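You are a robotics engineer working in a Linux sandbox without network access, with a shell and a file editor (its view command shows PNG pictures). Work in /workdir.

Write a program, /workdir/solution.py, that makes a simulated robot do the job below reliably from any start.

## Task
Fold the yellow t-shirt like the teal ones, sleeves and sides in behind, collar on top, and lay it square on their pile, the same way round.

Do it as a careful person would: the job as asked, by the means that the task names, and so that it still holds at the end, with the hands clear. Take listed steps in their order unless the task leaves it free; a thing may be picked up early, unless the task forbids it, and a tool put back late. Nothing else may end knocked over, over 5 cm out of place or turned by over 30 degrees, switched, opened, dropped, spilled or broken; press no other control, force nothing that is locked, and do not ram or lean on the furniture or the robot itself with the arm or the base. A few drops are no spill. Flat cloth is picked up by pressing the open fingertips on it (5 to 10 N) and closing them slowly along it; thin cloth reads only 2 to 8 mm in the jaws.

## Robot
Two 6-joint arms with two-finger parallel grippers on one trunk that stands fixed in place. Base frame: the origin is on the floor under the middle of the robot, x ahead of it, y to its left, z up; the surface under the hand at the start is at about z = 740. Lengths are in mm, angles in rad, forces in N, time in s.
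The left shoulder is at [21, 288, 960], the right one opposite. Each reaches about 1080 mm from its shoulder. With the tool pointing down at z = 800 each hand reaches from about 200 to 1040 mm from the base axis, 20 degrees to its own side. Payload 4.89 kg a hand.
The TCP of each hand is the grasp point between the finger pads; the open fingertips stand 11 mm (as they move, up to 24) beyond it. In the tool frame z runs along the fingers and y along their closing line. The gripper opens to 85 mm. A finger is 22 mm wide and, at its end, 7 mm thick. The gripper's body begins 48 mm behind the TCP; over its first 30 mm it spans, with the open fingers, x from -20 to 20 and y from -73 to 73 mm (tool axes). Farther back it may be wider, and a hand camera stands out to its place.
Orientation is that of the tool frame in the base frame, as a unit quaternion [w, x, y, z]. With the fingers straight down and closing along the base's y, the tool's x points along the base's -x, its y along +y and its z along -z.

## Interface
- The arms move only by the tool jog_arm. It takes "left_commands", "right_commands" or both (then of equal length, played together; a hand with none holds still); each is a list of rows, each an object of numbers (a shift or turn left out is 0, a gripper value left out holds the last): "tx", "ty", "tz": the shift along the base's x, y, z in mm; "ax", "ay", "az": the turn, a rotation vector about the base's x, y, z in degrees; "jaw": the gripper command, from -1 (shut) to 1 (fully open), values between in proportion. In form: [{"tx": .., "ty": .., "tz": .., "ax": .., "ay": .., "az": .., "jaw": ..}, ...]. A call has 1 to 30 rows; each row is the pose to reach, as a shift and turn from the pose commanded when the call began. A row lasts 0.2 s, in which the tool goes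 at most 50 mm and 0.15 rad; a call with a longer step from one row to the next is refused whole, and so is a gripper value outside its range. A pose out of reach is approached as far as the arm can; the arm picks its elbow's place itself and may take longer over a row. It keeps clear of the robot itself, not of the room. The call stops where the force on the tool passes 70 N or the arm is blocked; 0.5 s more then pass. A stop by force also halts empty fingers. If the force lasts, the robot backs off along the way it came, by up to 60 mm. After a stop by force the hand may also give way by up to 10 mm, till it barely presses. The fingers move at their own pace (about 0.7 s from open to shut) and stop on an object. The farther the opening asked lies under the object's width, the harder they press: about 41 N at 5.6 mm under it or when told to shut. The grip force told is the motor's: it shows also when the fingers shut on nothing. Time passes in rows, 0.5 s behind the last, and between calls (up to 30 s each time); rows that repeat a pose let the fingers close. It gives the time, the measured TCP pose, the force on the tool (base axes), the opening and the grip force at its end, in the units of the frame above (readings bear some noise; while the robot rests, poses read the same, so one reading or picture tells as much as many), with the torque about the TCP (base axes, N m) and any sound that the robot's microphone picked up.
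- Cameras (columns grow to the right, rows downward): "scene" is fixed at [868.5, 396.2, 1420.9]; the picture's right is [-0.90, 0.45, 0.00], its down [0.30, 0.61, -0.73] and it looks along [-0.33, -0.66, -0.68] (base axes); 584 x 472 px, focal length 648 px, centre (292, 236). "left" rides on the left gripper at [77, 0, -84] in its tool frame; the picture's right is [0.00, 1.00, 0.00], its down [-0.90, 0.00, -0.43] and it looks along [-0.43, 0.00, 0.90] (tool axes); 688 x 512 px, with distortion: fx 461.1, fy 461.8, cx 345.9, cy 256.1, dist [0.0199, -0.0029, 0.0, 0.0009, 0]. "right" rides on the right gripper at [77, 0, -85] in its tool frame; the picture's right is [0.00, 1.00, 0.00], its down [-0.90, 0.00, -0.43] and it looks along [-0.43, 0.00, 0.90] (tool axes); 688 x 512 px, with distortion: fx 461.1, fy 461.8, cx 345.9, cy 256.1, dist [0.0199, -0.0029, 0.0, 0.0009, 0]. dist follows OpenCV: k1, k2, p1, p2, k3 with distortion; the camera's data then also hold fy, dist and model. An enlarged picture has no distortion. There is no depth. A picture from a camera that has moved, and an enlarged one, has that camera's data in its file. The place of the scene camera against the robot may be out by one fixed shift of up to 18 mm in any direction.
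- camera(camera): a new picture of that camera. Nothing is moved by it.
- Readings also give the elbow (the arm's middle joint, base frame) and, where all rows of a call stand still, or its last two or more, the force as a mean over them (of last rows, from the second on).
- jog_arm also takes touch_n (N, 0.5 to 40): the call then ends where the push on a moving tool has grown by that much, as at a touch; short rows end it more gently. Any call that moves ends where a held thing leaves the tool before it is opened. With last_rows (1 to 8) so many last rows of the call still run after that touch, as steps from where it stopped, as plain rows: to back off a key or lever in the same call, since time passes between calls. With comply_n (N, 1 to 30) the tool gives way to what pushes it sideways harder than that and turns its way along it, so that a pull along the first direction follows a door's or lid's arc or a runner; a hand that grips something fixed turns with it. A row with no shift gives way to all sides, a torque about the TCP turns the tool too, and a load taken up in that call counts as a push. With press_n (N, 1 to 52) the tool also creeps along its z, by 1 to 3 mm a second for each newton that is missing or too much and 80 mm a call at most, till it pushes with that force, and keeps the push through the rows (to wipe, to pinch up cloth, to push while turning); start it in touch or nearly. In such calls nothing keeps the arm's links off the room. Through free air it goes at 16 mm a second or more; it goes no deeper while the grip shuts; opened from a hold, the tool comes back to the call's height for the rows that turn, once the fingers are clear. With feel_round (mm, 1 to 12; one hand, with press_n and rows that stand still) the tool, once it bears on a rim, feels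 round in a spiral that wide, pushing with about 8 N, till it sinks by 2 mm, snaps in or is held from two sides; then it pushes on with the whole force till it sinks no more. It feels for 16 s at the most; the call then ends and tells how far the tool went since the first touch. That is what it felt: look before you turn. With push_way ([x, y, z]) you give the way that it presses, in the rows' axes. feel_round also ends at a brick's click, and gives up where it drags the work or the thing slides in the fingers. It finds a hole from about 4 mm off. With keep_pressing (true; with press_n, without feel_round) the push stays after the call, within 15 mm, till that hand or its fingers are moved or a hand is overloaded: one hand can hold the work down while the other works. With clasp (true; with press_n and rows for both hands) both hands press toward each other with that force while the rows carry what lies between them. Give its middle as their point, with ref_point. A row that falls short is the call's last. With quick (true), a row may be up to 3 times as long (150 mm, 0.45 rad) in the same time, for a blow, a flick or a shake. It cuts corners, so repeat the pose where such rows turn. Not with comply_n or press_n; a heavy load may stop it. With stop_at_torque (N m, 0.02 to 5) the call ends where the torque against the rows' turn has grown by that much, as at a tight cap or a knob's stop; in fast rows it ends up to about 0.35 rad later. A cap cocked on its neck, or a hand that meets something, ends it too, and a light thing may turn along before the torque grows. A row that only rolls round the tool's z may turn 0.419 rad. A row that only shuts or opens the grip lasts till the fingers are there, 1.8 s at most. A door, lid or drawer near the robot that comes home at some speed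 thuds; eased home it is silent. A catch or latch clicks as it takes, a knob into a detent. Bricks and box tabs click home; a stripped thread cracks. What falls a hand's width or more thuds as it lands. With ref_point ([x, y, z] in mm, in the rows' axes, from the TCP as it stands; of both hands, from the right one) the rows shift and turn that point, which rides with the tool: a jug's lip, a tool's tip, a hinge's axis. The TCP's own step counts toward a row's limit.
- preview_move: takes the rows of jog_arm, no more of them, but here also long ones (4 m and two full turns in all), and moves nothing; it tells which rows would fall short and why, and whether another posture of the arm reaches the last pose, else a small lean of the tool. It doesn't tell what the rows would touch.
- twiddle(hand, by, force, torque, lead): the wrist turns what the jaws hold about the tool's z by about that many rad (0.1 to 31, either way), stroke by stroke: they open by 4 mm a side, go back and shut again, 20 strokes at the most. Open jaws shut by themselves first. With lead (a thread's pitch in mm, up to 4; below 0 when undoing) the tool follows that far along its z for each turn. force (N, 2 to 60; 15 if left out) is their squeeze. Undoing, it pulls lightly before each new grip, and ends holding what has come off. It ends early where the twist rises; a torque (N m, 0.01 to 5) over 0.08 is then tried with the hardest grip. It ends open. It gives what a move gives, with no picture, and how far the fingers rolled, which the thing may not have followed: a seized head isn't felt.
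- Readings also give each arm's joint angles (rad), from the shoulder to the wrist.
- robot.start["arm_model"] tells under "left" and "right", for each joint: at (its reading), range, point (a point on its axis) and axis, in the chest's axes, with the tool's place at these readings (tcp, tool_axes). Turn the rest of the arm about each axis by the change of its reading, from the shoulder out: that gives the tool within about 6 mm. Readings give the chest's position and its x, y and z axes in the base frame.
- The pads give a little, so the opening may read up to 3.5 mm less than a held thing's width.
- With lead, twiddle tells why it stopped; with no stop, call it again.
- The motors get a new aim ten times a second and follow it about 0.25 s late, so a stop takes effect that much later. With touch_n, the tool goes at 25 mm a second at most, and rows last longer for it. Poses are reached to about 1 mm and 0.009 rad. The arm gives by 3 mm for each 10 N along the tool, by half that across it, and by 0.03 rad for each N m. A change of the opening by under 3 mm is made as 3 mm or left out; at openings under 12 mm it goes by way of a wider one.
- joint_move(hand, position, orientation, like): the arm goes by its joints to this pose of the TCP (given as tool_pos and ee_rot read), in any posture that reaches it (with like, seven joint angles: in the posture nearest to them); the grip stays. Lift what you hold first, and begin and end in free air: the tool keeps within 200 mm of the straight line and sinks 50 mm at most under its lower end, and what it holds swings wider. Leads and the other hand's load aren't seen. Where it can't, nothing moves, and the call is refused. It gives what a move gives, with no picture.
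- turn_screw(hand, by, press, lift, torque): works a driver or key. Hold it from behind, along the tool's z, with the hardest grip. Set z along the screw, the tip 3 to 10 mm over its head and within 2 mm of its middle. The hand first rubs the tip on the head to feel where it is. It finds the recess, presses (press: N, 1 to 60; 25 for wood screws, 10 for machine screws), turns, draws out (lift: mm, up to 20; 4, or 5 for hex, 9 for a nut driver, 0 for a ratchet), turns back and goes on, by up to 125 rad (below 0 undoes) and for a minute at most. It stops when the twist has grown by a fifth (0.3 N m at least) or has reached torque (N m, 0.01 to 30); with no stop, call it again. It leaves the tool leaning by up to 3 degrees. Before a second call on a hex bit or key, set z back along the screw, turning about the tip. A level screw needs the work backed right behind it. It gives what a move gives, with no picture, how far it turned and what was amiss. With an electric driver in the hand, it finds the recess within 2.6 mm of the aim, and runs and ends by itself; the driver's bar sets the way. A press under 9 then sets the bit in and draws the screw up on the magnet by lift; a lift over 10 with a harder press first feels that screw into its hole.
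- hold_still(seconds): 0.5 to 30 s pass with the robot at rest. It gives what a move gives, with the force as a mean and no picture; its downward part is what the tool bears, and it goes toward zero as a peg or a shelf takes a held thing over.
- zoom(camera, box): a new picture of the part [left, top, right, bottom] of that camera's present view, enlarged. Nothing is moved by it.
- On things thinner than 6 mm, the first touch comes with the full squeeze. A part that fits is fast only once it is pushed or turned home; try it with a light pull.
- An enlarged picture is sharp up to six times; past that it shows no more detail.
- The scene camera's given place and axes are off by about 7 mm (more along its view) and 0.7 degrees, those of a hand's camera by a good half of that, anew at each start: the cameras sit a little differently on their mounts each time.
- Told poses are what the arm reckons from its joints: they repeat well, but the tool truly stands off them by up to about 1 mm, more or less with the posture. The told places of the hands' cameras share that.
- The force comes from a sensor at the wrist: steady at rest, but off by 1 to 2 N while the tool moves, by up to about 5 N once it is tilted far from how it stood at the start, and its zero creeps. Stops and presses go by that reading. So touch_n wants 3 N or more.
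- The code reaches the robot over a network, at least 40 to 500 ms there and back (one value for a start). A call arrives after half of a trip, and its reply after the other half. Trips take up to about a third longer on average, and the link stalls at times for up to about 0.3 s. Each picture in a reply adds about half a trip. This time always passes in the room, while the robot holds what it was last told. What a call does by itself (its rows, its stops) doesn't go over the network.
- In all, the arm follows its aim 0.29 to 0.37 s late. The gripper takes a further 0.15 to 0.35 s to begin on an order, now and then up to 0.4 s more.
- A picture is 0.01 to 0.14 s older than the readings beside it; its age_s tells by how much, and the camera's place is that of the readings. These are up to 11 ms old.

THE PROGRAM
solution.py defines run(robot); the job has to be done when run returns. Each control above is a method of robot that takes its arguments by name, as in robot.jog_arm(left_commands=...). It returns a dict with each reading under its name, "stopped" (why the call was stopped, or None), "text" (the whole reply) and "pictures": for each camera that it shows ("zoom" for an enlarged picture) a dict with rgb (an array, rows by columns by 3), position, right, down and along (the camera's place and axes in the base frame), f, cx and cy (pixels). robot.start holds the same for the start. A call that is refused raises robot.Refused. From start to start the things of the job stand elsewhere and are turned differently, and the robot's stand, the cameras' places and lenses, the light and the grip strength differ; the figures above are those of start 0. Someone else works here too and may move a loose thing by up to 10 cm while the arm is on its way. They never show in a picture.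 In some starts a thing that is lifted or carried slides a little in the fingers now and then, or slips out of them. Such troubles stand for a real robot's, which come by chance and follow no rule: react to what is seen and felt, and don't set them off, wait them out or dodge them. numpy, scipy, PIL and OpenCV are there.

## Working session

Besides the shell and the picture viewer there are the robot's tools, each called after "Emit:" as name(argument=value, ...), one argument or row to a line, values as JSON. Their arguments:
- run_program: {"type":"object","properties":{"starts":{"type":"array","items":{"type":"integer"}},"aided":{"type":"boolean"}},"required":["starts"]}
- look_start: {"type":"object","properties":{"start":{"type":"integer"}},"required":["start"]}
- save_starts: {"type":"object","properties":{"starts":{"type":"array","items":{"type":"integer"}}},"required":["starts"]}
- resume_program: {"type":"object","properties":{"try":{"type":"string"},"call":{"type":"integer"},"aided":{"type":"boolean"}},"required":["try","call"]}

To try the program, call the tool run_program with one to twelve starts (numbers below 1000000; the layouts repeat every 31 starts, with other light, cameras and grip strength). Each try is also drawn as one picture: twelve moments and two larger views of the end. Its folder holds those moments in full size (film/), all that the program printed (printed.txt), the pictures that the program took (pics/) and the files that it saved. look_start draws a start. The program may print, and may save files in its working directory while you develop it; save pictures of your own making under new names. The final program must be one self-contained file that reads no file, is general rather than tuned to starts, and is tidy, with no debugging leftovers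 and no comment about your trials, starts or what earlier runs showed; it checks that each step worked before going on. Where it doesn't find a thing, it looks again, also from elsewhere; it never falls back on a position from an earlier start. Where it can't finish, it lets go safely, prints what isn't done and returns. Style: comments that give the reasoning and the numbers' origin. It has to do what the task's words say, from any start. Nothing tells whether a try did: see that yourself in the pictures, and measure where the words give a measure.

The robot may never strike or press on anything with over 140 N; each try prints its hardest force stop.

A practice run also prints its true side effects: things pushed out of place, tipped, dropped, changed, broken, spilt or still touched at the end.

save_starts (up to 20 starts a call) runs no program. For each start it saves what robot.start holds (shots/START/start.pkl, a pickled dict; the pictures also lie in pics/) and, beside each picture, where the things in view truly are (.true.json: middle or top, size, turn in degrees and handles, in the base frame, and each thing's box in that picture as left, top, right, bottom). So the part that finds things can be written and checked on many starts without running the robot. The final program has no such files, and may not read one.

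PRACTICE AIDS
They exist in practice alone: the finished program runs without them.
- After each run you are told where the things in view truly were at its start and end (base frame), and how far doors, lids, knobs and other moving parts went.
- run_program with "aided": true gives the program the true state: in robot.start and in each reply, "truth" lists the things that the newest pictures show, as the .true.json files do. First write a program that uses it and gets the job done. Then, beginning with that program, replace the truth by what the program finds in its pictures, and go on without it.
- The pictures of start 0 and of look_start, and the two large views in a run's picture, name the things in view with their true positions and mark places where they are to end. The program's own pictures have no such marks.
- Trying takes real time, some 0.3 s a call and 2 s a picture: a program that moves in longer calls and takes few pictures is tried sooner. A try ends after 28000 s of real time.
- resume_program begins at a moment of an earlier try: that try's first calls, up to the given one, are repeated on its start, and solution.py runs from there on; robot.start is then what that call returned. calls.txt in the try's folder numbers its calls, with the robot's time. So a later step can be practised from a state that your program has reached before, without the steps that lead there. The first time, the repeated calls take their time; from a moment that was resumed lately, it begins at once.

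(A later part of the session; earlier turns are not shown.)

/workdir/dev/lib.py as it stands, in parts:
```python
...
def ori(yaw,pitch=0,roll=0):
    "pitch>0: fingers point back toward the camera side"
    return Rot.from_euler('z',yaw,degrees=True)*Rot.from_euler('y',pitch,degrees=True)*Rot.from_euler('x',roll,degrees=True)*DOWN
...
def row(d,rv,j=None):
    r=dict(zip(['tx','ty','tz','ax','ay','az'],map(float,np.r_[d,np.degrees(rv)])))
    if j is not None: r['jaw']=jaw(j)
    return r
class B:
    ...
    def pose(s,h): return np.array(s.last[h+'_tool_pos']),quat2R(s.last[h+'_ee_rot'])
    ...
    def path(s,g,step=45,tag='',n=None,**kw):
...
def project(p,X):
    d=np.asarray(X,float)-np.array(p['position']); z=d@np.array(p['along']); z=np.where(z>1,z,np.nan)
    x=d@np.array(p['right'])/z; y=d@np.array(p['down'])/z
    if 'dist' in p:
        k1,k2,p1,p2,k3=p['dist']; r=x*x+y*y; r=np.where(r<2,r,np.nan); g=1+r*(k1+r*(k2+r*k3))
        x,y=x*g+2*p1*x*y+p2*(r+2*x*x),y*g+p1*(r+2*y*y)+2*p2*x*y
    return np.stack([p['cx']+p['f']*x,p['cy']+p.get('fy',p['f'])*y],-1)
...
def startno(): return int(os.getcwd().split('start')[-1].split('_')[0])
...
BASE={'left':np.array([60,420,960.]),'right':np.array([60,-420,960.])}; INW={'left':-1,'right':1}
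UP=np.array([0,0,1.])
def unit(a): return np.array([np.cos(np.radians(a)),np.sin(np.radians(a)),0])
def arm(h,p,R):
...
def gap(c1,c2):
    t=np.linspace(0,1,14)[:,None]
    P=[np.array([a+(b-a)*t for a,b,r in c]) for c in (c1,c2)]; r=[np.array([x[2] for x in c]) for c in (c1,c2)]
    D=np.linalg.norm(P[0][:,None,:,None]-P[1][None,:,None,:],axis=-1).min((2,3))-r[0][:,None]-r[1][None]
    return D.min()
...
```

View /tmp/a.png

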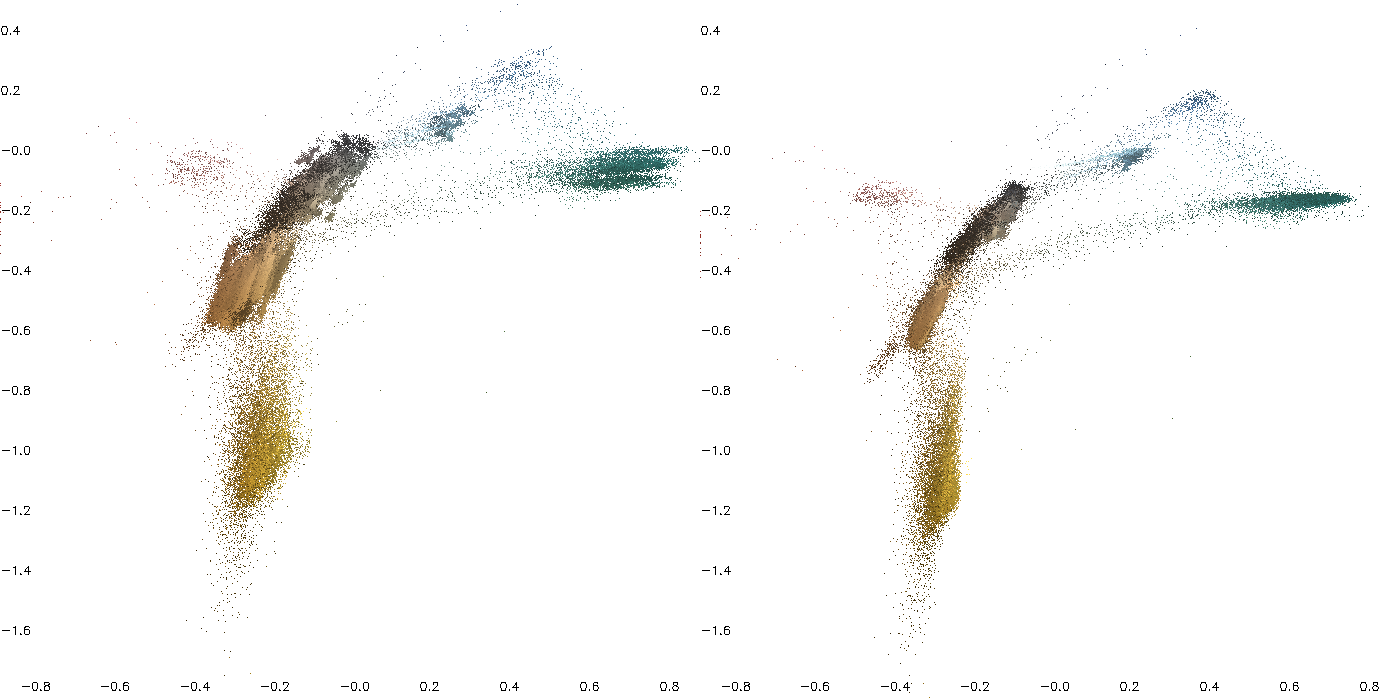

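```bash
cd /workdir; cat > solution.py <<'E'
import sys; sys.path.insert(0,'/workdir/dev')
from lib import *
def run(robot):
    b=B(robot); rs=np.random.RandomState(startno()); out=[]; t0=time.time()
    while len(out)<150 and time.time()-t0<150:
        c=np.array([rs.uniform(230,750),rs.uniform(-450,500),rs.choice([770,770,900,1100,1200])])
        be=np.mean([np.degrees(np.arctan2(*(c-BASE[h])[1::-1])) for h in H]); v=unit(be+90+rs.uniform(-100,100)); half=rs.choice([65,75,90,145,220])
        T={}
        for h,p in zip(H,(c+half*v,c-half*v)):
            d=p-BASE[h]; a=np.degrees(np.arctan2(d[1],d[0])); R=Rot.from_rotvec(np.cross(unit(a+rs.uniform(-60,60)),UP)*np.radians(rs.uniform(0,35)))*ori(a+rs.uniform(-100,100))
            T[h]=(p,R)
        A=[arm(h,*T[h]) for h in H]
        if min(a[0] for a in A)<10 or not -60<gap(A[0][1],A[1][1])<60: continue
        if min(np.hypot(*(T[h][0]-BASE[h])[:2]) for h in H)<200: continue
        kw={}
        for h in H:
            p0,R0=b.pose(h); p,R=T[h]; d=BASE[h]-p; d[2]=0; L=np.linalg.norm(d); mid=p+d/L*min(200,max(L-350,0))
            kw[h+'_commands']=[row(q-p0,(R*R0.inv()).as_rotvec()) for q in (mid,p)]
        try: r=robot.preview_move(**kw)
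        except robot.Refused as e: r={'text':'REF '+str(e)}
        out.append(({h:(T[h][0],T[h][1].as_quat()) for h in H},r))
    pickle.dump(out,open('prev.pkl','wb')); print(len(out),time.time()-t0)
E
```

```text
(no output)
```

Emit:
run_program(
  starts=[0,31],
  aided=true,
)

```text
start 0: the program ran to its end; ended at 24 s after 150 calls; force stops 0; side effects: none; picture: runs/008_start0/film.png
truly, at the start (base frame, mm): yellow t-shirt middle [828.0, -100.0, 772.0], its own corners (two of the hem, then the upper outer ends) [[907.0, -106.0, 741.0], [834.0, -104.0, 741.0], [792.0, 5.0, 741.0], [871.0, -184.0, 741.0]], the middle of its top edge [748.0, -66.0, 745.0], 21% lying open; folded teal t-shirt middle [634.0, 206.0, 771.0], turned -97.0 degrees; folded teal t-shirt middle [640.0, 200.0, 750.0], turned -99.0 degrees
truly, at the end (base frame, mm): yellow t-shirt middle [828.0, -100.0, 772.0], its own corners (two of the hem, then the upper outer ends) [[907.0, -106.0, 741.0], [834.0, -104.0, 741.0], [792.0, 5.0, 741.0], [871.0, -184.0, 741.0]], the middle of its top edge [748.0, -66.0, 745.0], 21% lying open; folded teal t-shirt middle [634.0, 206.0, 771.0], turned -97.0 degrees; folded teal t-shirt middle [640.0, 200.0, 750.0], turned -99.0 degrees
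150 68.76414752006531

start 31: the program ran to its end; ended at 27 s after 150 calls; force stops 0; side effects: none; picture: runs/008_start31/film.png
truly, at the start (base frame, mm): yellow t-shirt middle [828.0, -100.0, 772.0], its own corners (two of the hem, then the upper outer ends) [[907.0, -106.0, 741.0], [834.0, -104.0, 741.0], [792.0, 5.0, 741.0], [871.0, -184.0, 741.0]], the middle of its top edge [748.0, -66.0, 745.0], 21% lying open; folded teal t-shirt middle [634.0, 206.0, 771.0], turned -97.0 degrees; folded teal t-shirt middle [640.0, 200.0, 750.0], turned -99.0 degrees
truly, at the end (base frame, mm): yellow t-shirt middle [828.0, -100.0, 772.0], its own corners (two of the hem, then the upper outer ends) [[907.0, -106.0, 741.0], [834.0, -104.0, 741.0], [792.0, 5.0, 741.0], [871.0, -184.0, 741.0]], the middle of its top edge [748.0, -66.0, 745.0], 21% lying open; folded teal t-shirt middle [634.0, 206.0, 771.0], turned -97.0 degrees; folded teal t-shirt middle [640.0, 200.0, 750.0], turned -99.0 degrees
150 72.99616289138794
```

```bash
cd /workdir; python3 - <<'E'
import sys,re,glob; sys.path.insert(0,'/workdir/dev')
from lib import *
O=sum([pickle.load(open(f,'rb')) for f in glob.glob('runs/008*/prev.pkl')],[])
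seen={}
for T,r in O:
    for l in r['text'].split('\n'):
        k=re.sub(r'[-\d.]+','#',l); seen[k]=seen.get(k,0)+1
for k,v in sorted(seen.items(),key=lambda x:-x[1])[:22]: print(v,k[:260])
print(list(O[0][1]))
E
```

```text
208 every row is in reach
18 right hand would fall short: row #, # (row #: the arm would meet the robot's body; short by # mm and # rad; another posture of the arm reaches the last pose)
17 right hand would fall short: row # (row #: the arm would meet the other arm; short by # mm and # rad; another posture of the arm reaches the last pose)
15 left hand would fall short: row # (row #: the arm would meet the other arm; short by # mm and # rad; another posture of the arm reaches the last pose)
13 left hand would fall short: row #, # (row #: the arm would meet the robot's body; short by # mm and # rad; another posture of the arm reaches the last pose)
13 left hand would fall short: row #, # (row #: the arm would meet the robot's body; short by # mm and # rad; no clear posture reaches the last pose from here; it does with the tool turned by [#, #, #] rad about the base axes)
13 right hand would fall short: row #, # (row #: the arm would meet the robot's body; short by # mm and # rad; no clear posture reaches the last pose from here; it does with the tool turned by [#, #, #] rad about the base axes)
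9 right hand would fall short: row # (row #: the arm would meet the robot's body; short by # mm and # rad; another posture of the arm reaches the last pose)
7 left hand would fall short: row # (row #: the arm would meet the robot's body; short by # mm and # rad; another posture of the arm reaches the last pose)
7 left hand would fall short: row #, # (row #: the arm would meet the robot's body; short by # mm and # rad; no clear posture reaches the last pose from here)
4 left hand would fall short: row # (row #: the arm would meet the other arm; short by # mm and # rad; no clear posture reaches the last pose from here; it does with the tool turned by [#, #, #] rad about the base axes)
1 right hand would fall short: row # (row #: the arm would meet the other arm; short by # mm and # rad; no clear posture reaches the last pose from here; it does with the tool turned by [#, #, #] rad about the base axes)
1 left hand would fall short: row # (row #: the arm would meet the other arm; short by # mm and # rad; no clear posture reaches the last pose from here)
['stopped', 'text', 'every row is in reach', 'truth', 'pictures']
```

```bash
cd /workdir; python3 - <<'E'
import sys,re,glob; sys.path.insert(0,'/workdir/dev')
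from lib import *
O=sum([pickle.load(open(f,'rb')) for f in glob.glob('runs/008*/prev.pkl')],[])
G=[];Bd=[]
def pair(c1,c2):
    t=np.linspace(0,1,14)[:,None]
    P=[np.array([a+(b-a)*t for a,b,r in c]) for c in (c1,c2)]; r=[np.array([x[2] for x in c]) for c in (c1,c2)]
    D=np.linalg.norm(P[0][:,None,:,None]-P[1][None,:,None,:],axis=-1).min((2,3))-r[0][:,None]-r[1][None]
    return round(D.min()),tuple(map(int,np.unravel_index(D.argmin(),D.shape)))
for T,r in O:
    A={h:arm(h,T[h][0],Rot.from_quat(T[h][1])) for h in H}
    t=r['text']
    if 'body' not in t: G.append((*pair(A['left'][1],A['right'][1]),'other arm' in t,re.findall(r'short by ([\d.]+)',t)))
    for h in H:
        l=[x for x in t.split('\n') if x.startswith(h)]
        bad=bool(l) and 'body' in l[0]
        Bd.append((h,bad,np.round(T[h][0]),np.round(A[h][1][5][0]),np.round(A[h][1][2][1]),re.findall(r'short by ([\d.]+)',l[0]) if l else '', l[0][:36] if l else ''))
for lo in range(-60,60,10):
    s=[g for g in G if lo<=g[0]<lo+10]; print(lo,len(s),sum(g[2] for g in s),[(g[1],g[3][0]) for g in s if g[2]][:5])
print([g[:2] for g in G if g[0]<-25 and not g[2]])
import collections
for b in [b for b in Bd if b[1]][:24]: print(b[0],b[2],b[3],b[4],b[5],b[6][-12:])
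for lo in range(100,600,50):
    s=[b for b in Bd if lo<=np.hypot(*(b[4]-BASE[b[0]])[:2])<lo+50]; print('w1 dist',lo,len(s),sum(b[1] for b in s))
for lo in range(0,500,50):
    s=[b for b in Bd if lo<=min(b[3][0],b[4][0])<lo+50]; print('w x',lo,len(s),sum(b[1] for b in s))
E
```

```text
-60 6 2 [((4, 5), '25.0'), ((5, 8), '6.0')]
-50 7 3 [((8, 5), '14.0'), ((5, 4), '34.0'), ((5, 5), '50.0')]
-40 12 6 [((5, 4), '21.0'), ((5, 5), '28.0'), ((0, 5), '43.0'), ((8, 8), '13.0'), ((5, 0), '113.0')]
-30 13 7 [((5, 4), '15.0'), ((5, 5), '20.0'), ((5, 5), '22.0'), ((4, 5), '15.0'), ((5, 4), '18.0')]
-20 10 1 [((4, 5), '4.0')]
-10 20 0 []
0 21 1 [((8, 0), '152.0')]
10 20 0 []
20 41 0 []
30 30 0 []
40 21 0 []
50 26 0 []
[(-26, (6, 8)), (-50, (5, 8)), (-33, (6, 8)), (-47, (6, 8)), (-32, (8, 8)), (-27, (5, 8)), (-37, (5, 8)), (-57, (8, 5)), (-55, (8, 5)), (-37, (8, 8)), (-41, (8, 6)), (-59, (5, 5)), (-28, (8, 8)), (-40, (5, 8)), (-36, (8, 6)), (-57, (5, 8)), (-41, (8, 5))]
right [269.  75. 770.] [ 293.   38. 1059.] [ 318. -115. 1005.] ['30.0'] ort: row 1, 
left [479. 440. 770.] [ 318.  432. 1014.] [206. 499. 921.] ['88.0'] rt: row 1, 2
right [409. -19. 900.] [ 314. -127. 1154.] [ 317. -263. 1063.] ['6.0'] ort: row 1 (
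left [270. 156. 770.] [ 178.  202. 1043.] [173. 350. 961.] ['28.0'] rt: row 1, 2
right [ 265. -466. 1100.] [ 189. -374. 1366.] [  46. -387. 1280.] ['40.0'] ort: row 1, 
left [306. 271. 770.] [ 284.  379. 1040.] [ 150.  446. 1000.] ['42.0'] rt: row 1, 2
right [ 305. -520.  900.] [ 258. -424. 1172.] [ 110. -461. 1090.] ['11.0'] ort: row 1, 
left [324. 544. 900.] [ 212.  518. 1168.] [  81.  466. 1101.] ['20.0'] rt: row 1, 2
right [218.  99. 770.] [ 188.    5. 1045.] [ 246. -128.  965.] ['51.0'] ort: row 1, 
right [ 351. -347.  770.] [ 252. -469. 1016.] [ 108. -461.  983.] ['62.0'] ort: row 1, 
right [315. 241. 770.] [ 227.  221. 1048.] [310.  79. 980.] ['9.0'] ort: row 1 (
right [363. -50. 770.] [ 227. -144. 1011.] [ 254. -279.  913.] ['87.0'] ort: row 1, 
right [ 565. -399.  770.] [ 451. -405. 1039.] [ 345. -499.  956.] ['33.0'] ort: row 1 (
left [ 214. -257.  770.] [ 237. -207. 1057.] [301. -69. 996.] ['53.0'] rt: row 1, 2
right [ 290. -420.  770.] [ 271. -447. 1060.] [ 114. -463. 1012.] ['67.0'] ort: row 1, 
left [ 236. -144.  770.] [ 236. -115. 1061.] [ 292.   31. 1003.] ['50.0'] rt: row 1, 2
right [ 224. -273.  770.] [ 221. -276. 1062.] [ 130. -409. 1011.] ['63.0'] ort: row 1, 
left [452. 198. 770.] [ 344.  216. 1041.] [300. 358. 957.] ['14.0'] rt: row 1 (r
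left [420. 353. 770.] [ 257.  319. 1010.] [182. 435. 912.] ['57.0'] rt: row 1, 2
right [ 321. -359.  770.] [ 283. -348. 1059.] [ 158. -442.  996.] ['35.0'] ort: row 1, 
left [ 174. -205.  770.] [ 173. -205. 1062.] [ 252.  -64. 1012.] ['82.0'] rt: row 1, 2
right [ 387. -402.  770.] [ 301. -431. 1048.] [ 165. -479.  980.] ['30.0'] ort: row 1, 
right [273.  98. 770.] [ 189.   73. 1048.] [262. -72. 978.] ['23.0'] ort: row 1, 
left [297. 388. 770.] [ 228.  416. 1052.] [ 79. 430. 994.] ['98.0'] rt: row 1, 2
w1 dist 100 32 15
w1 dist 150 18 6
w1 dist 200 39 8
w1 dist 250 39 9
w1 dist 300 43 5
w1 dist 350 52 3
w1 dist 400 54 5
w1 dist 450 55 2
w1 dist 500 40 2
w1 dist 550 51 1
w x 0 3 3
w x 50 15 9
w x 100 24 14
w x 150 35 19
w x 200 47 16
w x 250 56 8
w x 300 61 7
w x 350 75 3
w x 400 64 1
w x 450 57 0
```

```bash
cd /workdir; cat > /tmp/m5.py <<'E'
import sys,re,glob; sys.path.insert(0,'/workdir/dev')
from lib import *
O=sum([pickle.load(open(f,'rb')) for f in glob.glob('runs/008*/prev.pkl')],[])
S=[]
for T,r in O:
    t=r['text']
    if 'other arm' in t: continue
    for h in H:
        l=[x for x in t.split('\n') if x.startswith(h)]; l=l[0] if l else ''
        p=T[h][0]; R=Rot.from_quat(T[h][1]); d=BASE[h]-p; d[2]=0; L=np.linalg.norm(d); mid=p+d/L*min(200,max(L-350,0))
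        b1='short: row 1' in l; b2='short: row 2' in l or 'row 1, 2' in l
        sh=float(re.findall(r'short by ([\d.]+)',l)[0]) if l else 0
        S.append((h,mid,R,b1,sh))
        if not b1: S.append((h,p,R,b2,sh))
t=np.linspace(0,1,14)[:,None]
F=[]
for h,p,R,bad,sh in S:
    c=arm(h,p,R)[1]; lo=c[3:]
    own=gap([(BASE[h]-[0,0,160],BASE[h]+[0,0,20],62),c[0]],lo)
    pts=np.concatenate([a+(b-a)*t for a,b,r in c[2:]]); rr=np.repeat([x[2] for x in c[2:]],14)
    beam=(np.linalg.norm(np.maximum(0,np.maximum(pts-[160,540,798],[-40,-540,740]-pts)),axis=1)-rr).min()
    pole=(np.hypot(pts[:,0]-60,pts[:,1])-rr).min()
    F.append((own,beam,pole,bad,sh,*p))
F=np.array(F); np.set_printoptions(suppress=True,linewidth=150)
for k,n in enumerate(['own','beam','pole']):
    o=[j for j in range(3) if j!=k]; m=(F[:,o]>np.array([30,40,100])[o]).all(1)
    print(n,[(lo,int(((F[m,k]>=lo)&(F[m,k]<lo+15)).sum()),int(F[m,3][(F[m,k]>=lo)&(F[m,k]<lo+15)].sum())) for lo in range(-45,150,15)])
m=(F[:,:3]>[30,40,100]).all(1)&(F[:,3]>0); print(np.round(F[m]))
E
python3 /tmp/m5.py
```

```text
own [(-45, 10, 10), (-30, 14, 14), (-15, 14, 3), (0, 14, 0), (15, 23, 1), (30, 32, 0), (45, 28, 0), (60, 16, 0), (75, 14, 0), (90, 21, 0), (105, 19, 0), (120, 20, 1), (135, 27, 0)]
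beam [(-45, 0, 0), (-30, 0, 0), (-15, 0, 0), (0, 4, 2), (15, 5, 0), (30, 4, 0), (45, 3, 0), (60, 13, 0), (75, 19, 0), (90, 12, 0), (105, 20, 0), (120, 30, 0), (135, 26, 0)]
pole [(-45, 0, 0), (-30, 0, 0), (-15, 1, 0), (0, 1, 0), (15, 6, 1), (30, 1, 0), (45, 5, 0), (60, 8, 0), (75, 16, 0), (90, 14, 0), (105, 24, 0), (120, 18, 0), (135, 27, 0)]
[[ 125.  286.  187.    1.   40.  265. -466. 1100.]]
```

```bash
mkdir -p /workdir/src; cd /workdir/src; cat > a_head.py <<'E'
"""Fold the yellow t-shirt and lay it square on the teal pile.

1. Survey the table: the free top, the pile and the shirt.
2. Open the heap: take its two farthest ends, stretch it and lay it down, till the hem shows.
3. Hang it by the hem corners and lay it flat, face down, collar toward the robot.
4. Fold each side in by its sleeve, which leaves a strip as wide as the pile.
5. Lift the strip by the shoulders, lay its lower half on the pile and the upper half over that.

Every step starts from a new picture, and a step that failed leads back to an earlier one.
Lengths are in mm and angles in degrees, in the base frame.
"""
import itertools

import cv2
import numpy as np
from scipy import ndimage
from scipy.spatial.transform import Rotation

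HANDS = ("left", "right")
UP = np.array([0.0, 0.0, 1.0])
TABLE = 740.0   # the table top, as given; pinches feel for it by force
TIP = 24.0      # the shut fingertips stand this far beyond the TCP
TRAVEL = 900.0  # fingertip height that clears a heap (110 mm) and the pile


class Setback(Exception):
    """A step did not come off; the shirt has to be looked at anew."""


def unit(angle):
    return np.array([np.cos(np.radians(angle)), np.sin(np.radians(angle))])


def bearing(vector):
    return float(np.degrees(np.arctan2(vector[1], vector[0])))


def wrap(angle):
    return (angle + 180.0) % 360.0 - 180.0


def norm(vector):
    return np.linalg.norm(vector, axis=-1)


def left_of(vector):
    return np.array([-vector[1], vector[0]])


def at(point, z):
    return np.array([point[0], point[1], z], float)


E
cat > b_arms.py <<'E'
# ---------------------------------------------------------------- arm model
# A pose is [x, y, z, yaw, lean x, lean y]: the place of the shut fingertips, the turn about
# the vertical (the jaws close across that bearing, the camera trails it) and the lean of the
# fingers from straight down, as an angle along the way they point.

DOWN = Rotation.from_quat([0, 1, 0, 0])
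# Base axes and link lengths as robot.start["arm_model"] gives them. Both wrists stand 134 mm
# inward of their arm's plane.
BASE = {"left": np.array([60.0, 420.0, 960.0]), "right": np.array([60.0, -420.0, 960.0])}
INWARD = {"left": -1.0, "right": 1.0}
UPPER_ARM, FOREARM, WRIST_OFFSET, WRIST_LINK, WRIST_TO_TCP = 425.0, 392.0, 134.0, 100.0, 242.0
PARK = {"left": np.array([490.0, 600, 1030, 20, 0, 0]), "right": np.array([490.0, -600, 1030, -20, 0, 0])}


def rotation(pose):
    pose = np.asarray(pose, float)
    zero = np.zeros(pose.shape[:-1])
    lean = Rotation.from_rotvec(np.stack([pose[..., 5], -pose[..., 4], zero], -1), degrees=True)
    return lean * Rotation.from_rotvec(np.stack([zero, zero, pose[..., 3]], -1), degrees=True) * DOWN


def tcp(pose):
    return pose[..., :3] - TIP * rotation(pose).apply(UP)


def arm_bearing(hand, point):
    return bearing(np.asarray(point)[:2] - BASE[hand][:2])


def near_yaw(hand, point, yaw):
    """The same yaw, counted from the middle of the last joint's range."""
    middle = arm_bearing(hand, point)
    return middle + wrap(yaw - middle)


def arm_shape(hand, poses):
    """Balls that cover the arm in each pose, their radii, and the room (mm) that the pose
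    leaves to the arm's limits, the robot's body and the table."""
    x, y, z = rotation(poses).as_matrix().transpose(2, 0, 1)
    base, tip = BASE[hand], poses[:, :3]
    wrist = tip - (TIP + WRIST_TO_TCP) * z
    out = wrist - base
    radius = np.maximum(norm(out[:, :2]), WRIST_OFFSET + 1)
    swing = np.arctan2(out[:, 1], out[:, 0]) - INWARD[hand] * np.arcsin(WRIST_OFFSET / radius)
    ahead = np.stack([np.cos(swing), np.sin(swing), 0 * swing], 1)
    across = np.cross(UP, ahead)
    side = INWARD[hand] * across
    link = np.cross(z, across)
    link /= norm(link)[:, None] + 1e-9
    knuckle = wrist - WRIST_LINK * link
    forward, rise = ((knuckle - base) * ahead).sum(1), knuckle[:, 2] - base[2]
    span = np.hypot(forward, rise)
    lift = np.arctan2(rise, forward) + np.arccos(
        np.clip((UPPER_ARM ** 2 + span ** 2 - FOREARM ** 2) / (2 * UPPER_ARM * span), -1, 1))
    elbow = base + UPPER_ARM * (np.cos(lift)[:, None] * ahead + np.sin(lift)[:, None] * UP)
    column = np.tile(base, (len(poses), 1))
    # (from, to, radius, balls); the radii are a little over what preview_move lets pass.
    parts = [(column - 160 * UP, column + 20 * UP, 62, 4), (base + 138 * side, elbow + 138 * side, 58, 9),
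             (elbow + 90 * side, elbow - 30 * side, 60, 3), (elbow, knuckle - 127 * side, 45, 10),
             (knuckle - 170 * side, knuckle, 45, 5), (knuckle - 50 * link, wrist, 45, 4),
             (wrist - 50 * z, tip - 100 * z, 45, 7), (tip - 84 * z - 35 * y, tip - 84 * z + 35 * y, 25, 3),
             (tip - 125 * z - 45 * x, tip - 125 * z + 85 * x, 24, 5), (tip - 50 * z, tip - 15 * z, 18, 2)]
    balls = np.concatenate([np.linspace(a, b, n, axis=1) for a, b, _, n in parts], 1)
    radii = np.concatenate([np.full(n, float(r)) for _, _, r, n in parts])
    own = (norm(balls[:, :13, None] - balls[:, None, 26:]) - radii[:13, None] - radii[26:]).min((1, 2))
    # The beam that carries the arms ends at x = 160 and z = 798.
    beam = (norm(np.maximum(balls[:, 26:, ::2] - [160, 798], 0)) - radii[26:]).min(1)
    table = (balls[:, 13:-2, 2] - radii[13:-2]).min(1) - TABLE
    roll = 170 - np.abs(poses[:, 3] - np.degrees(swing))
    room = np.min([UPPER_ARM + FOREARM - span - 8, span - 190, radius - 190, own - 10, beam - 10, table - 10,
                   2 * (roll - 12)], 0)
    return balls, radii, room


def joint_room(left_poses, right_poses):
    """Room (mm) for every pairing of a left and a right pose."""
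    (a, radii, room_a), (b, _, room_b) = arm_shape("left", left_poses), arm_shape("right", right_poses)
    a, b = a.reshape(-1, 3).astype(np.float32), b.reshape(-1, 3).astype(np.float32)
    apart = np.sqrt(np.maximum((a * a).sum(1)[:, None] + (b * b).sum(1) - 2 * a @ b.T, 0))
    apart = apart.reshape(len(left_poses), len(radii), len(right_poses), len(radii))
    gap = ((apart - radii.astype(np.float32)).min(3) - radii[:, None]).min(1)
    return np.minimum(gap, np.minimum(room_a[:, None], room_b))


ANY_LEAN = np.array([[0, 0]] + [size * unit(way) for size in (14, 28, 42, 56) for way in range(0, 360, 45)])


def stop(point, z, yaw, flat=False):
    """The poses to choose from at one point of a path. With flat, both fingertips have to meet
    the table together, so the hand may lean only about the line that the jaws close along."""
    leans = np.outer([0, 8, -8, 16, -16, 24, -24, 32, -32], unit(yaw)) if flat else ANY_LEAN
    return np.c_[np.tile([point[0], point[1], z, yaw], (len(leans), 1)), leans]


def choose_postures(left_stops, right_stops):
    """Pick one pose at each stop for both hands, as upright and as steady as room allows
    (dynamic programming). Gives the cost, the least room and the two paths."""
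    total, back, rooms = None, [], []
    for k, (left, right) in enumerate(zip(left_stops, right_stops)):
        room = joint_room(left, right)
        cost = (norm(left[:, 4:])[:, None] + norm(right[:, 4:])) * 0.4
        cost += np.maximum(15 - room, 0) + 20 * np.maximum(-room, 0)
        if k:
            change = [norm(now[:, None, 4:] - before[k - 1][:, 4:])
                      for now, before in ((left, left_stops), (right, right_stops))]
            by_left = (change[0] * (1 + change[0] / 20))[:, :, None] + total
            by_right = by_left.min(1)[:, None, :] + change[1] * (1 + change[1] / 20)
            back.append((by_left.argmin(1), by_right.argmin(2)))
            cost += by_right.min(2)
        total = cost
        rooms.append(room)
    picks = [np.unravel_index(total.argmin(), total.shape)]
    for from_left, from_right in back[::-1]:
        i, j = picks[0]
        picks.insert(0, (from_left[i, from_right[i, j]], from_right[i, j]))
    paths = {"left": [s[i] for s, (i, _) in zip(left_stops, picks)],
             "right": [s[j] for s, (_, j) in zip(right_stops, picks)]}
    return float(total.min()), min(room[pick] for room, pick in zip(rooms, picks)), paths


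def path_room(paths):
    """The least room along the straight pieces of two paths of equal length."""
    left, right = (np.concatenate([np.linspace(a, b, 8) for a, b in zip(paths[h], paths[h][1:])]) for h in HANDS)
    return float(np.diag(joint_room(left, right)).min())


# ---------------------------------------------------------------- motion

def jog_row(shift, turn, opening):
    row = dict(zip(("tx", "ty", "tz", "ax", "ay", "az"), map(float, np.r_[shift, turn])))
    if opening is not None:
        row["jaw"] = float(np.clip(opening / 42.5 - 1, -1, 1))
    return row


class Arms:
    def __init__(self, robot):
        self.robot, self.reading = robot, robot.start

    def measured(self, hand):
        w, x, y, z = self.reading[hand + "_ee_rot"]
        return np.array(self.reading[hand + "_tool_pos"], float), Rotation.from_quat([x, y, z, w])

    def pose(self, hand):
        place, turn = self.measured(hand)
        fingers = turn.apply(UP)
        lean = np.degrees(np.arccos(np.clip(-fingers[2], -1, 1))) * unit(bearing(fingers))
        upright = rotation([0, 0, 0, 0, *lean]) * DOWN.inv()
        yaw = bearing((upright.inv() * turn).apply([-1, 0, 0]))
        return np.r_[place + TIP * fingers, near_yaw(hand, place, yaw), lean]

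    def width(self, hand):
        return self.reading[hand + "_width"]

    def force(self, hand):
        return np.array(self.reading[hand + "_ft_force"], float)

    def jog(self, **arguments):
        self.reading = self.robot.jog_arm(**arguments)

    def follow(self, paths, step=45.0, opening=None):
        """Move the hands together through their poses, by step mm a row at the most."""
        rows = {hand: [self.pose(hand)] for hand in paths}
        for poses in zip(*paths.values()):
            count = 1
            for hand, pose in zip(paths, poses):
                last = rows[hand][-1]
                turn = np.hypot(pose[3] - last[3], norm(pose[4:] - last[4:]))
                # A row may turn 8.6 degrees; leaning also swings the TCP about the fingertips.
                count = max(count, np.ceil(norm(tcp(pose) - tcp(last)) / step), np.ceil(turn / 7.5))
            for hand, pose in zip(paths, poses):
                rows[hand] += list(np.linspace(rows[hand][-1], pose, int(count) + 1)[1:])
        for first in range(1, len(rows[hand]), 30):
            commands = {}
            for hand, poses in rows.items():
                place, turn = tcp(poses[first - 1]), rotation(poses[first - 1])
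                commands[hand + "_commands"] = [
                    jog_row(tcp(pose) - place, (rotation(pose) * turn.inv()).as_rotvec(degrees=True), opening)
                    for pose in poses[first:first + 30]]
            self.jog(**commands)
            if self.reading["stopped"]:
                raise Setback("a move was stopped: " + self.reading["stopped"])
            if any(norm(self.pose(hand)[:3] - poses[first:first + 30][-1][:3]) > 15 for hand, poses in rows.items()):
                raise Setback("a hand fell short of its path")

    def travel(self, goals, opening=None):
        """Bring empty hands to poses by a way that keeps them over the things and off each other."""
        now = {hand: self.pose(hand) for hand in HANDS}
        goal = {**now, **goals}

        def raised(pose):
            return np.r_[pose[:2], max(pose[2], TRAVEL), pose[3:]]

        start, end = ({h: raised(p[h]) if h in goals else p[h] for h in HANDS} for p in (now, goal))
        near = all(norm(now[h][:2] - goal[h][:2]) < 40 for h in HANDS)
        ways = [[]] if near else []
        ways.append([start, end])
        for hand, other in (HANDS, HANDS[::-1]):
            ways.append([start, {hand: end[hand], other: start[other]}, end])
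            ways.append([start, {hand: start[hand], other: PARK[other]}, {hand: end[hand], other: PARK[other]}, end])
        ways.append([start, PARK, end])
        best = None
        for way in ways:
            paths = {h: [p[h] for p in [now] + way + [goal]] for h in HANDS}
            room = path_room(paths)
            if best is None or room > best[0] + 3:
                best = room, paths
            if room > 0:
                break
        self.follow({h: path[1:] for h, path in best[1].items()}, opening=opening)


E
cat > c_vision.py <<'E'
# ---------------------------------------------------------------- pictures

def to_pixels(picture, points):
    ray = np.asarray(points, float) - picture["position"]
    depth = np.maximum(ray @ picture["along"], 1.0)
    x, y = (np.clip(ray @ picture[axis] / depth, -2, 2) for axis in ("right", "down"))
    k1, k2, p1, p2, k3 = picture.get("dist", np.zeros(5))
    r = x * x + y * y
    gain = 1 + r * (k1 + r * (k2 + r * k3))
    x, y = x * gain + 2 * p1 * x * y + p2 * (r + 2 * x * x), y * gain + p1 * (r + 2 * y * y) + 2 * p2 * x * y
    return np.stack([picture["cx"] + picture["f"] * x, picture["cy"] + picture.get("fy", picture["f"]) * y], -1)


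def to_plane(picture, pixels, z):
    matrix = np.array([[picture["f"], 0, picture["cx"]], [0, picture.get("fy", picture["f"]), picture["cy"]],
                       [0, 0, 1]])
    flat = cv2.undistortPoints(np.asarray(pixels, float).reshape(-1, 1, 2), matrix,
                               np.asarray(picture.get("dist", np.zeros(5)), float))[:, 0]
    ray = np.outer(flat[:, 0], picture["right"]) + np.outer(flat[:, 1], picture["down"]) + picture["along"]
    return (picture["position"] + ray * ((z - picture["position"][2]) / np.minimum(ray[:, 2:], -0.05)))[:, :2]


class View:
    """One picture, sorted by colour. Ratios of the channels do not change with shade, and
    taking them against the wood of the same picture takes out the camera's colour cast."""

    def __init__(self, picture):
        self.picture = picture
        rgb = cv2.GaussianBlur(picture["rgb"].astype(np.float32), (0, 0), 1.0)
        self.grey = picture["rgb"].astype(np.float32).mean(2)
        red, green, blue = np.log(rgb + 4).transpose(2, 0, 1)
        cool, pale = green - red, blue - green
        lit = rgb.max(2) > 25
        warm = (rgb.max(2) > 45) & (cool < -0.1) & (pale < -0.27) & (2 * cool - pale < 0.25)
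        if warm.mean() > 0.03:
            cool, pale = cool - np.median(cool[warm]) - 0.27, pale - np.median(pale[warm]) - 0.47
        # As (cool, pale): wood (-0.27, -0.47), yellow (-0.24, -1.05), teal (0.7, -0.08),
        # the print's blue (0.4, 0.25), floor and robot about (-0.08, -0.08).
        self.yellow = lit & (2 * cool - pale > 0.2) & (pale < -0.62) & (cool < 0.1)
        self.wood = (rgb.max(2) > 40) & (np.abs(2 * cool - pale + 0.07) < 0.14) & (pale < -0.3)
        self.teal = (cool > 0.25) & (pale < 0.4 * cool - 0.15)
        self.blue = lit & (cool > 0.15) & (pale > 0.4 * cool - 0.1)
        # Hidden from view: beyond the frame, and behind the dark fingers that reach in from below.
        dark = (rgb.max(2) < 110) & (pale > -0.3) & (cool < 0.1)
        dark[:len(dark) // 2] = False
        labels, _ = ndimage.label(dark)
        self.hidden = np.isin(labels, labels[-1][labels[-1] > 0])
        self.hidden[[0, -1]] = self.hidden[:, [0, -1]] = True

    def sample(self, image, points, z, outside=0.0):
        """The image's values where the given points, at height z, show."""
        points = np.asarray(points, float)
        pixels = to_pixels(self.picture, np.concatenate([points, np.full(points.shape[:-1] + (1,), z)], -1))
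        return ndimage.map_coordinates(image.astype(np.float32), np.moveaxis(pixels[..., ::-1], -1, 0), order=1,
                                       cval=outside)

    def patch(self, mask, z):
        """The largest patch of a mask as an Outline at height z, or None."""
        mask = cv2.morphologyEx(mask.astype(np.uint8), cv2.MORPH_OPEN, np.ones((3, 3), np.uint8))
        mask = cv2.morphologyEx(mask, cv2.MORPH_CLOSE, np.ones((5, 5), np.uint8))
        contours, _ = cv2.findContours(mask, cv2.RETR_EXTERNAL, cv2.CHAIN_APPROX_NONE)
        pixels = max(contours, key=cv2.contourArea, default=None)
        if pixels is None or cv2.contourArea(pixels) < 1200:
            return None
        pixels = pixels[:, 0]
        cut = ndimage.binary_dilation(self.hidden, iterations=5)[pixels[:, 1], pixels[:, 0]].sum() > 3
        return Outline(to_plane(self.picture, pixels, z), self, whole=not cut)

    def cloth(self, colour):
        """A shirt's colour together with its print, which may reach the outline."""
        labels, _ = ndimage.label(ndimage.binary_dilation(self.blue, iterations=3))
        mask = colour.copy()
        for label, box in enumerate(ndimage.find_objects(labels), 1):
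            spot = labels[box] == label
            rim = ndimage.binary_dilation(spot, iterations=3) & ~spot
            if rim.any() and colour[box][rim].mean() > 0.3:
                mask[box] |= spot
        return mask

    def shirt(self, z=TABLE + 5):
        return self.patch(self.cloth(self.yellow), z)


class Outline:
    """A closed outline, anticlockwise, with a point every 2 mm."""
    SPACING = 2.0

    def __init__(self, points, view, whole):
        if cv2.contourArea(points.astype(np.float32), oriented=True) < 0:
            points = points[::-1]
        points = ndimage.gaussian_filter1d(points, 1.0, axis=0, mode="wrap")
        ring = np.vstack([points, points[:1]])
        run = np.r_[0, np.cumsum(norm(np.diff(ring, axis=0)))]
        even = np.arange(0, run[-1], self.SPACING)
        self.points = np.c_[np.interp(even, run, ring[:, 0]), np.interp(even, run, ring[:, 1])]
        self.view, self.whole = view, whole
        moments = cv2.moments(self.points.astype(np.float32))
        self.area = moments["m00"]
        self.centre = np.array([moments["m10"], moments["m01"]]) / self.area

    def depth(self, point):
        """How far a point lies inside."""
        return cv2.pointPolygonTest(self.points.astype(np.float32), (float(point[0]), float(point[1])), True)

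    def onward(self, index, length):
        return self.points[(index + int(round(length / self.SPACING))) % len(self.points)]

    def corners(self, arm=26, least=50):
        """Indices where the outline turns left by least degrees or more, judged over arm mm."""
        index = np.arange(len(self.points))
        before, after = self.points - self.onward(index, -arm), self.onward(index, arm) - self.points
        turn = np.degrees(np.arctan2(before[:, 0] * after[:, 1] - before[:, 1] * after[:, 0], (before * after).sum(1)))
        peak = ndimage.maximum_filter1d(turn, int(arm / self.SPACING) * 2 + 1, mode="wrap")
        return index[(turn == peak) & (turn > least)]


class TableMap:
    """Where the table top is bare (or bears only the shirt), on a 10 mm grid."""
    X, Y = np.arange(100.0, 1300, 10), np.arange(-1100.0, 1100, 10)

    def __init__(self, views):
        grid = np.stack(np.meshgrid(self.X, self.Y, indexing="ij"), -1)
        free = np.any([view.sample(view.wood | view.cloth(view.yellow), grid, TABLE) > 0.5 for view in views], 0)
        labels, _ = ndimage.label(ndimage.binary_opening(ndimage.binary_closing(free), iterations=2))
        self.free = labels == 1 + np.argmax(np.bincount(labels.ravel(), minlength=2)[1:])
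        self.margins = 10 * (ndimage.distance_transform_edt(self.free) - ndimage.distance_transform_edt(~self.free))

    def margin(self, points):
        """How far points lie inside the free top."""
        cells = (np.asarray(points) - [self.X[0], self.Y[0]]) / 10
        return ndimage.map_coordinates(self.margins, np.moveaxis(cells, -1, 0), order=1, cval=-200.0) - 5


E
cat > d_job.py <<'E'
# ---------------------------------------------------------------- the job

class Job:
    def __init__(self, robot):
        self.robot, self.arms = robot, Arms(robot)

    def shot(self, camera):
        return View(self.robot.camera(camera=camera)["pictures"][camera])

    def viewpoint(self, point, yaw=None, height=580.0, hands=HANDS):
        """The hand and pose that show a point from most nearly above, the other arm parked."""
        best = None
        for hand in hands:
            other = HANDS[hand == "left"]
            outward = arm_bearing(hand, point)
            yaws = [outward] if yaw is None else [near_yaw(hand, point, yaw + turn) for turn in (0, -20, 20)]
            poses, costs = [], []
            for (k, heading), rise, slant in itertools.product(enumerate(yaws), (0, -40, -80), range(-8, 41, 6)):
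                # The camera sits 77 mm to the side of the fingers and 108 mm behind their tips,
                # and looks 25.5 degrees across them. The point is put 5 degrees over the
                # picture's middle, away from the fingers.
                pose = np.r_[0, 0, 0, heading, (slant + 5 - 25.5) * unit(heading)]
                camera = at(point - (height + rise) * np.tan(np.radians(slant)) * unit(heading), TABLE + height + rise)
                pose[:3] = camera - rotation(pose).apply([77, 0, -108])
                poses.append(pose)
                costs.append(abs(slant) - 0.15 * rise + 6 * (k > 0) + norm(point - BASE[hand][:2]) / 100)
            poses, parked = np.array(poses), PARK[other][None]
            room = (joint_room(poses, parked) if hand == "left" else joint_room(parked, poses)).ravel()
            costs = np.array(costs) + 5 * np.maximum(10 - room, 0)
            if best is None or costs.min() < best[0]:
                best = costs.min(), hand, poses[costs.argmin()]
        return best[1:]

    def look(self, point, yaw=None, height=580.0):
        hand, pose = self.viewpoint(np.asarray(point, float), yaw, height)
        self.arms.travel({**PARK, hand: pose}, opening=85)
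        return self.shot(hand)

    def survey(self):
        """Pictures of all the table within reach, by both hands."""
        views = []
        for point in ([420, 380], [760, 420], [720, 60], [400, 60]):
            goals = {hand: self.viewpoint(np.array(point) * [1, -INWARD[hand]] + [0, -100 * INWARD[hand] * (point[1] < 100)],
                                          0, hands=[hand])[1] for hand in HANDS}
            self.arms.travel(goals, opening=85)
            views += [self.shot(hand) for hand in HANDS]
        return views
E
cd ..; cat > dev/build.sh <<'E'
cd /workdir; cat src/a_head.py src/b_arms.py src/c_vision.py src/d_job.py > dev/core.py
E
sh dev/build.sh; cat > solution.py <<'E'
import sys,pickle; sys.path.insert(0,'/workdir/dev')
from core import *
def run(robot):
    j=Job(robot); V=j.survey()
    D=dict(survey=[v.picture for v in V])
    p=max([o for o in (v.patch(v.cloth(v.teal),782) for v in V) if o],key=lambda o:(o.whole,o.area))
    s=max([o for o in (v.shirt() for v in V) if o],key=lambda o:(o.whole,o.area))
    D['pile']=j.look(p.centre,height=500).picture
    D['heap']=j.look(s.centre,height=500).picture
    pickle.dump(D,open('d.pkl','wb'))
E
cat > dev/fake.py <<'E'
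"kinematic stand-in for the robot: checks row limits and room, no cloth"
import sys,pickle; sys.path.insert(0,'/workdir/dev')
import core; from core import *
class Fake:
    class Refused(Exception): pass
    def __init__(s,n):
        s.start=pickle.load(open(f'/workdir/shots/{n}/start.pkl','rb')); s.st=dict(s.start); s.worst=99; s.t=0; s.a=Arms(s); s.a.reading=s.st
    def jog_arm(s,**kw):
        B={h:s.a.measured(h) for h in HANDS}; n=len(kw.get('left_commands') or kw['right_commands']); assert n<=30; s.t+=0.2*n+0.7
        for i in range(n):
            for h in HANDS:
                if h+'_commands' not in kw: continue
                r=kw[h+'_commands'][i]; p=B[h][0]+[r.get(k,0) for k in ('tx','ty','tz')]; R=Rotation.from_rotvec([r.get(k,0) for k in ('ax','ay','az')],degrees=True)*B[h][1]
                p0,R0=s.a.measured(h); assert norm(p-p0)<=50 and (R*R0.inv()).magnitude()<=0.15,(norm(p-p0),(R*R0.inv()).magnitude())
                s.st[h+'_tool_pos']=p; s.st[h+'_ee_rot']=np.roll(R.as_quat(),1)
                if 'jaw' in r: s.st[h+'_width']=max(3,(r['jaw']+1)*42.5)
            s.worst=min(s.worst,joint_room(*(s.a.pose(h)[None] for h in HANDS))[0,0])
        return dict(s.st)
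    def camera(s,camera): return s.start
E
python3 - <<'E'
import sys,time; sys.path.insert(0,'/workdir/dev')
from fake import *
for n in (0,19,21):
    f=Fake(n); j=Job(f); t=time.time(); j.survey(); print(f.worst,f.t,time.time()-t,np.round(j.arms.pose('left')))
for p in ([420,380],[760,420],[720,160],[400,160],[830,-100],[330,213]): print(p,np.round(j.viewpoint(np.array(p),0)[1]))
E
```

```text
15.265836164894495 9.2 0.769343376159668 [ 450.  160. 1191.   -0.  -23.    0.]
15.265836164894608 9.6 0.8094887733459473 [ 450.  160. 1191.   -0.  -23.    0.]
15.265836164894608 9.8 0.7964460849761963 [ 450.  160. 1191.   -0.  -23.    0.]
[420, 380] [ 470.  380. 1191.    0.  -22.   -0.]
[760, 420] [ 714.  420. 1200.    0.  -10.   -0.]
[720, 160] [ 674.  160. 1200.   -0.  -10.    0.]
[400, 160] [ 450.  160. 1191.   -0.  -22.    0.]
[830, -100] [ 675. -100. 1214.   -0.    2.   -0.]
[330, 213] [ 380.  213. 1191.    0.  -22.   -0.]
```

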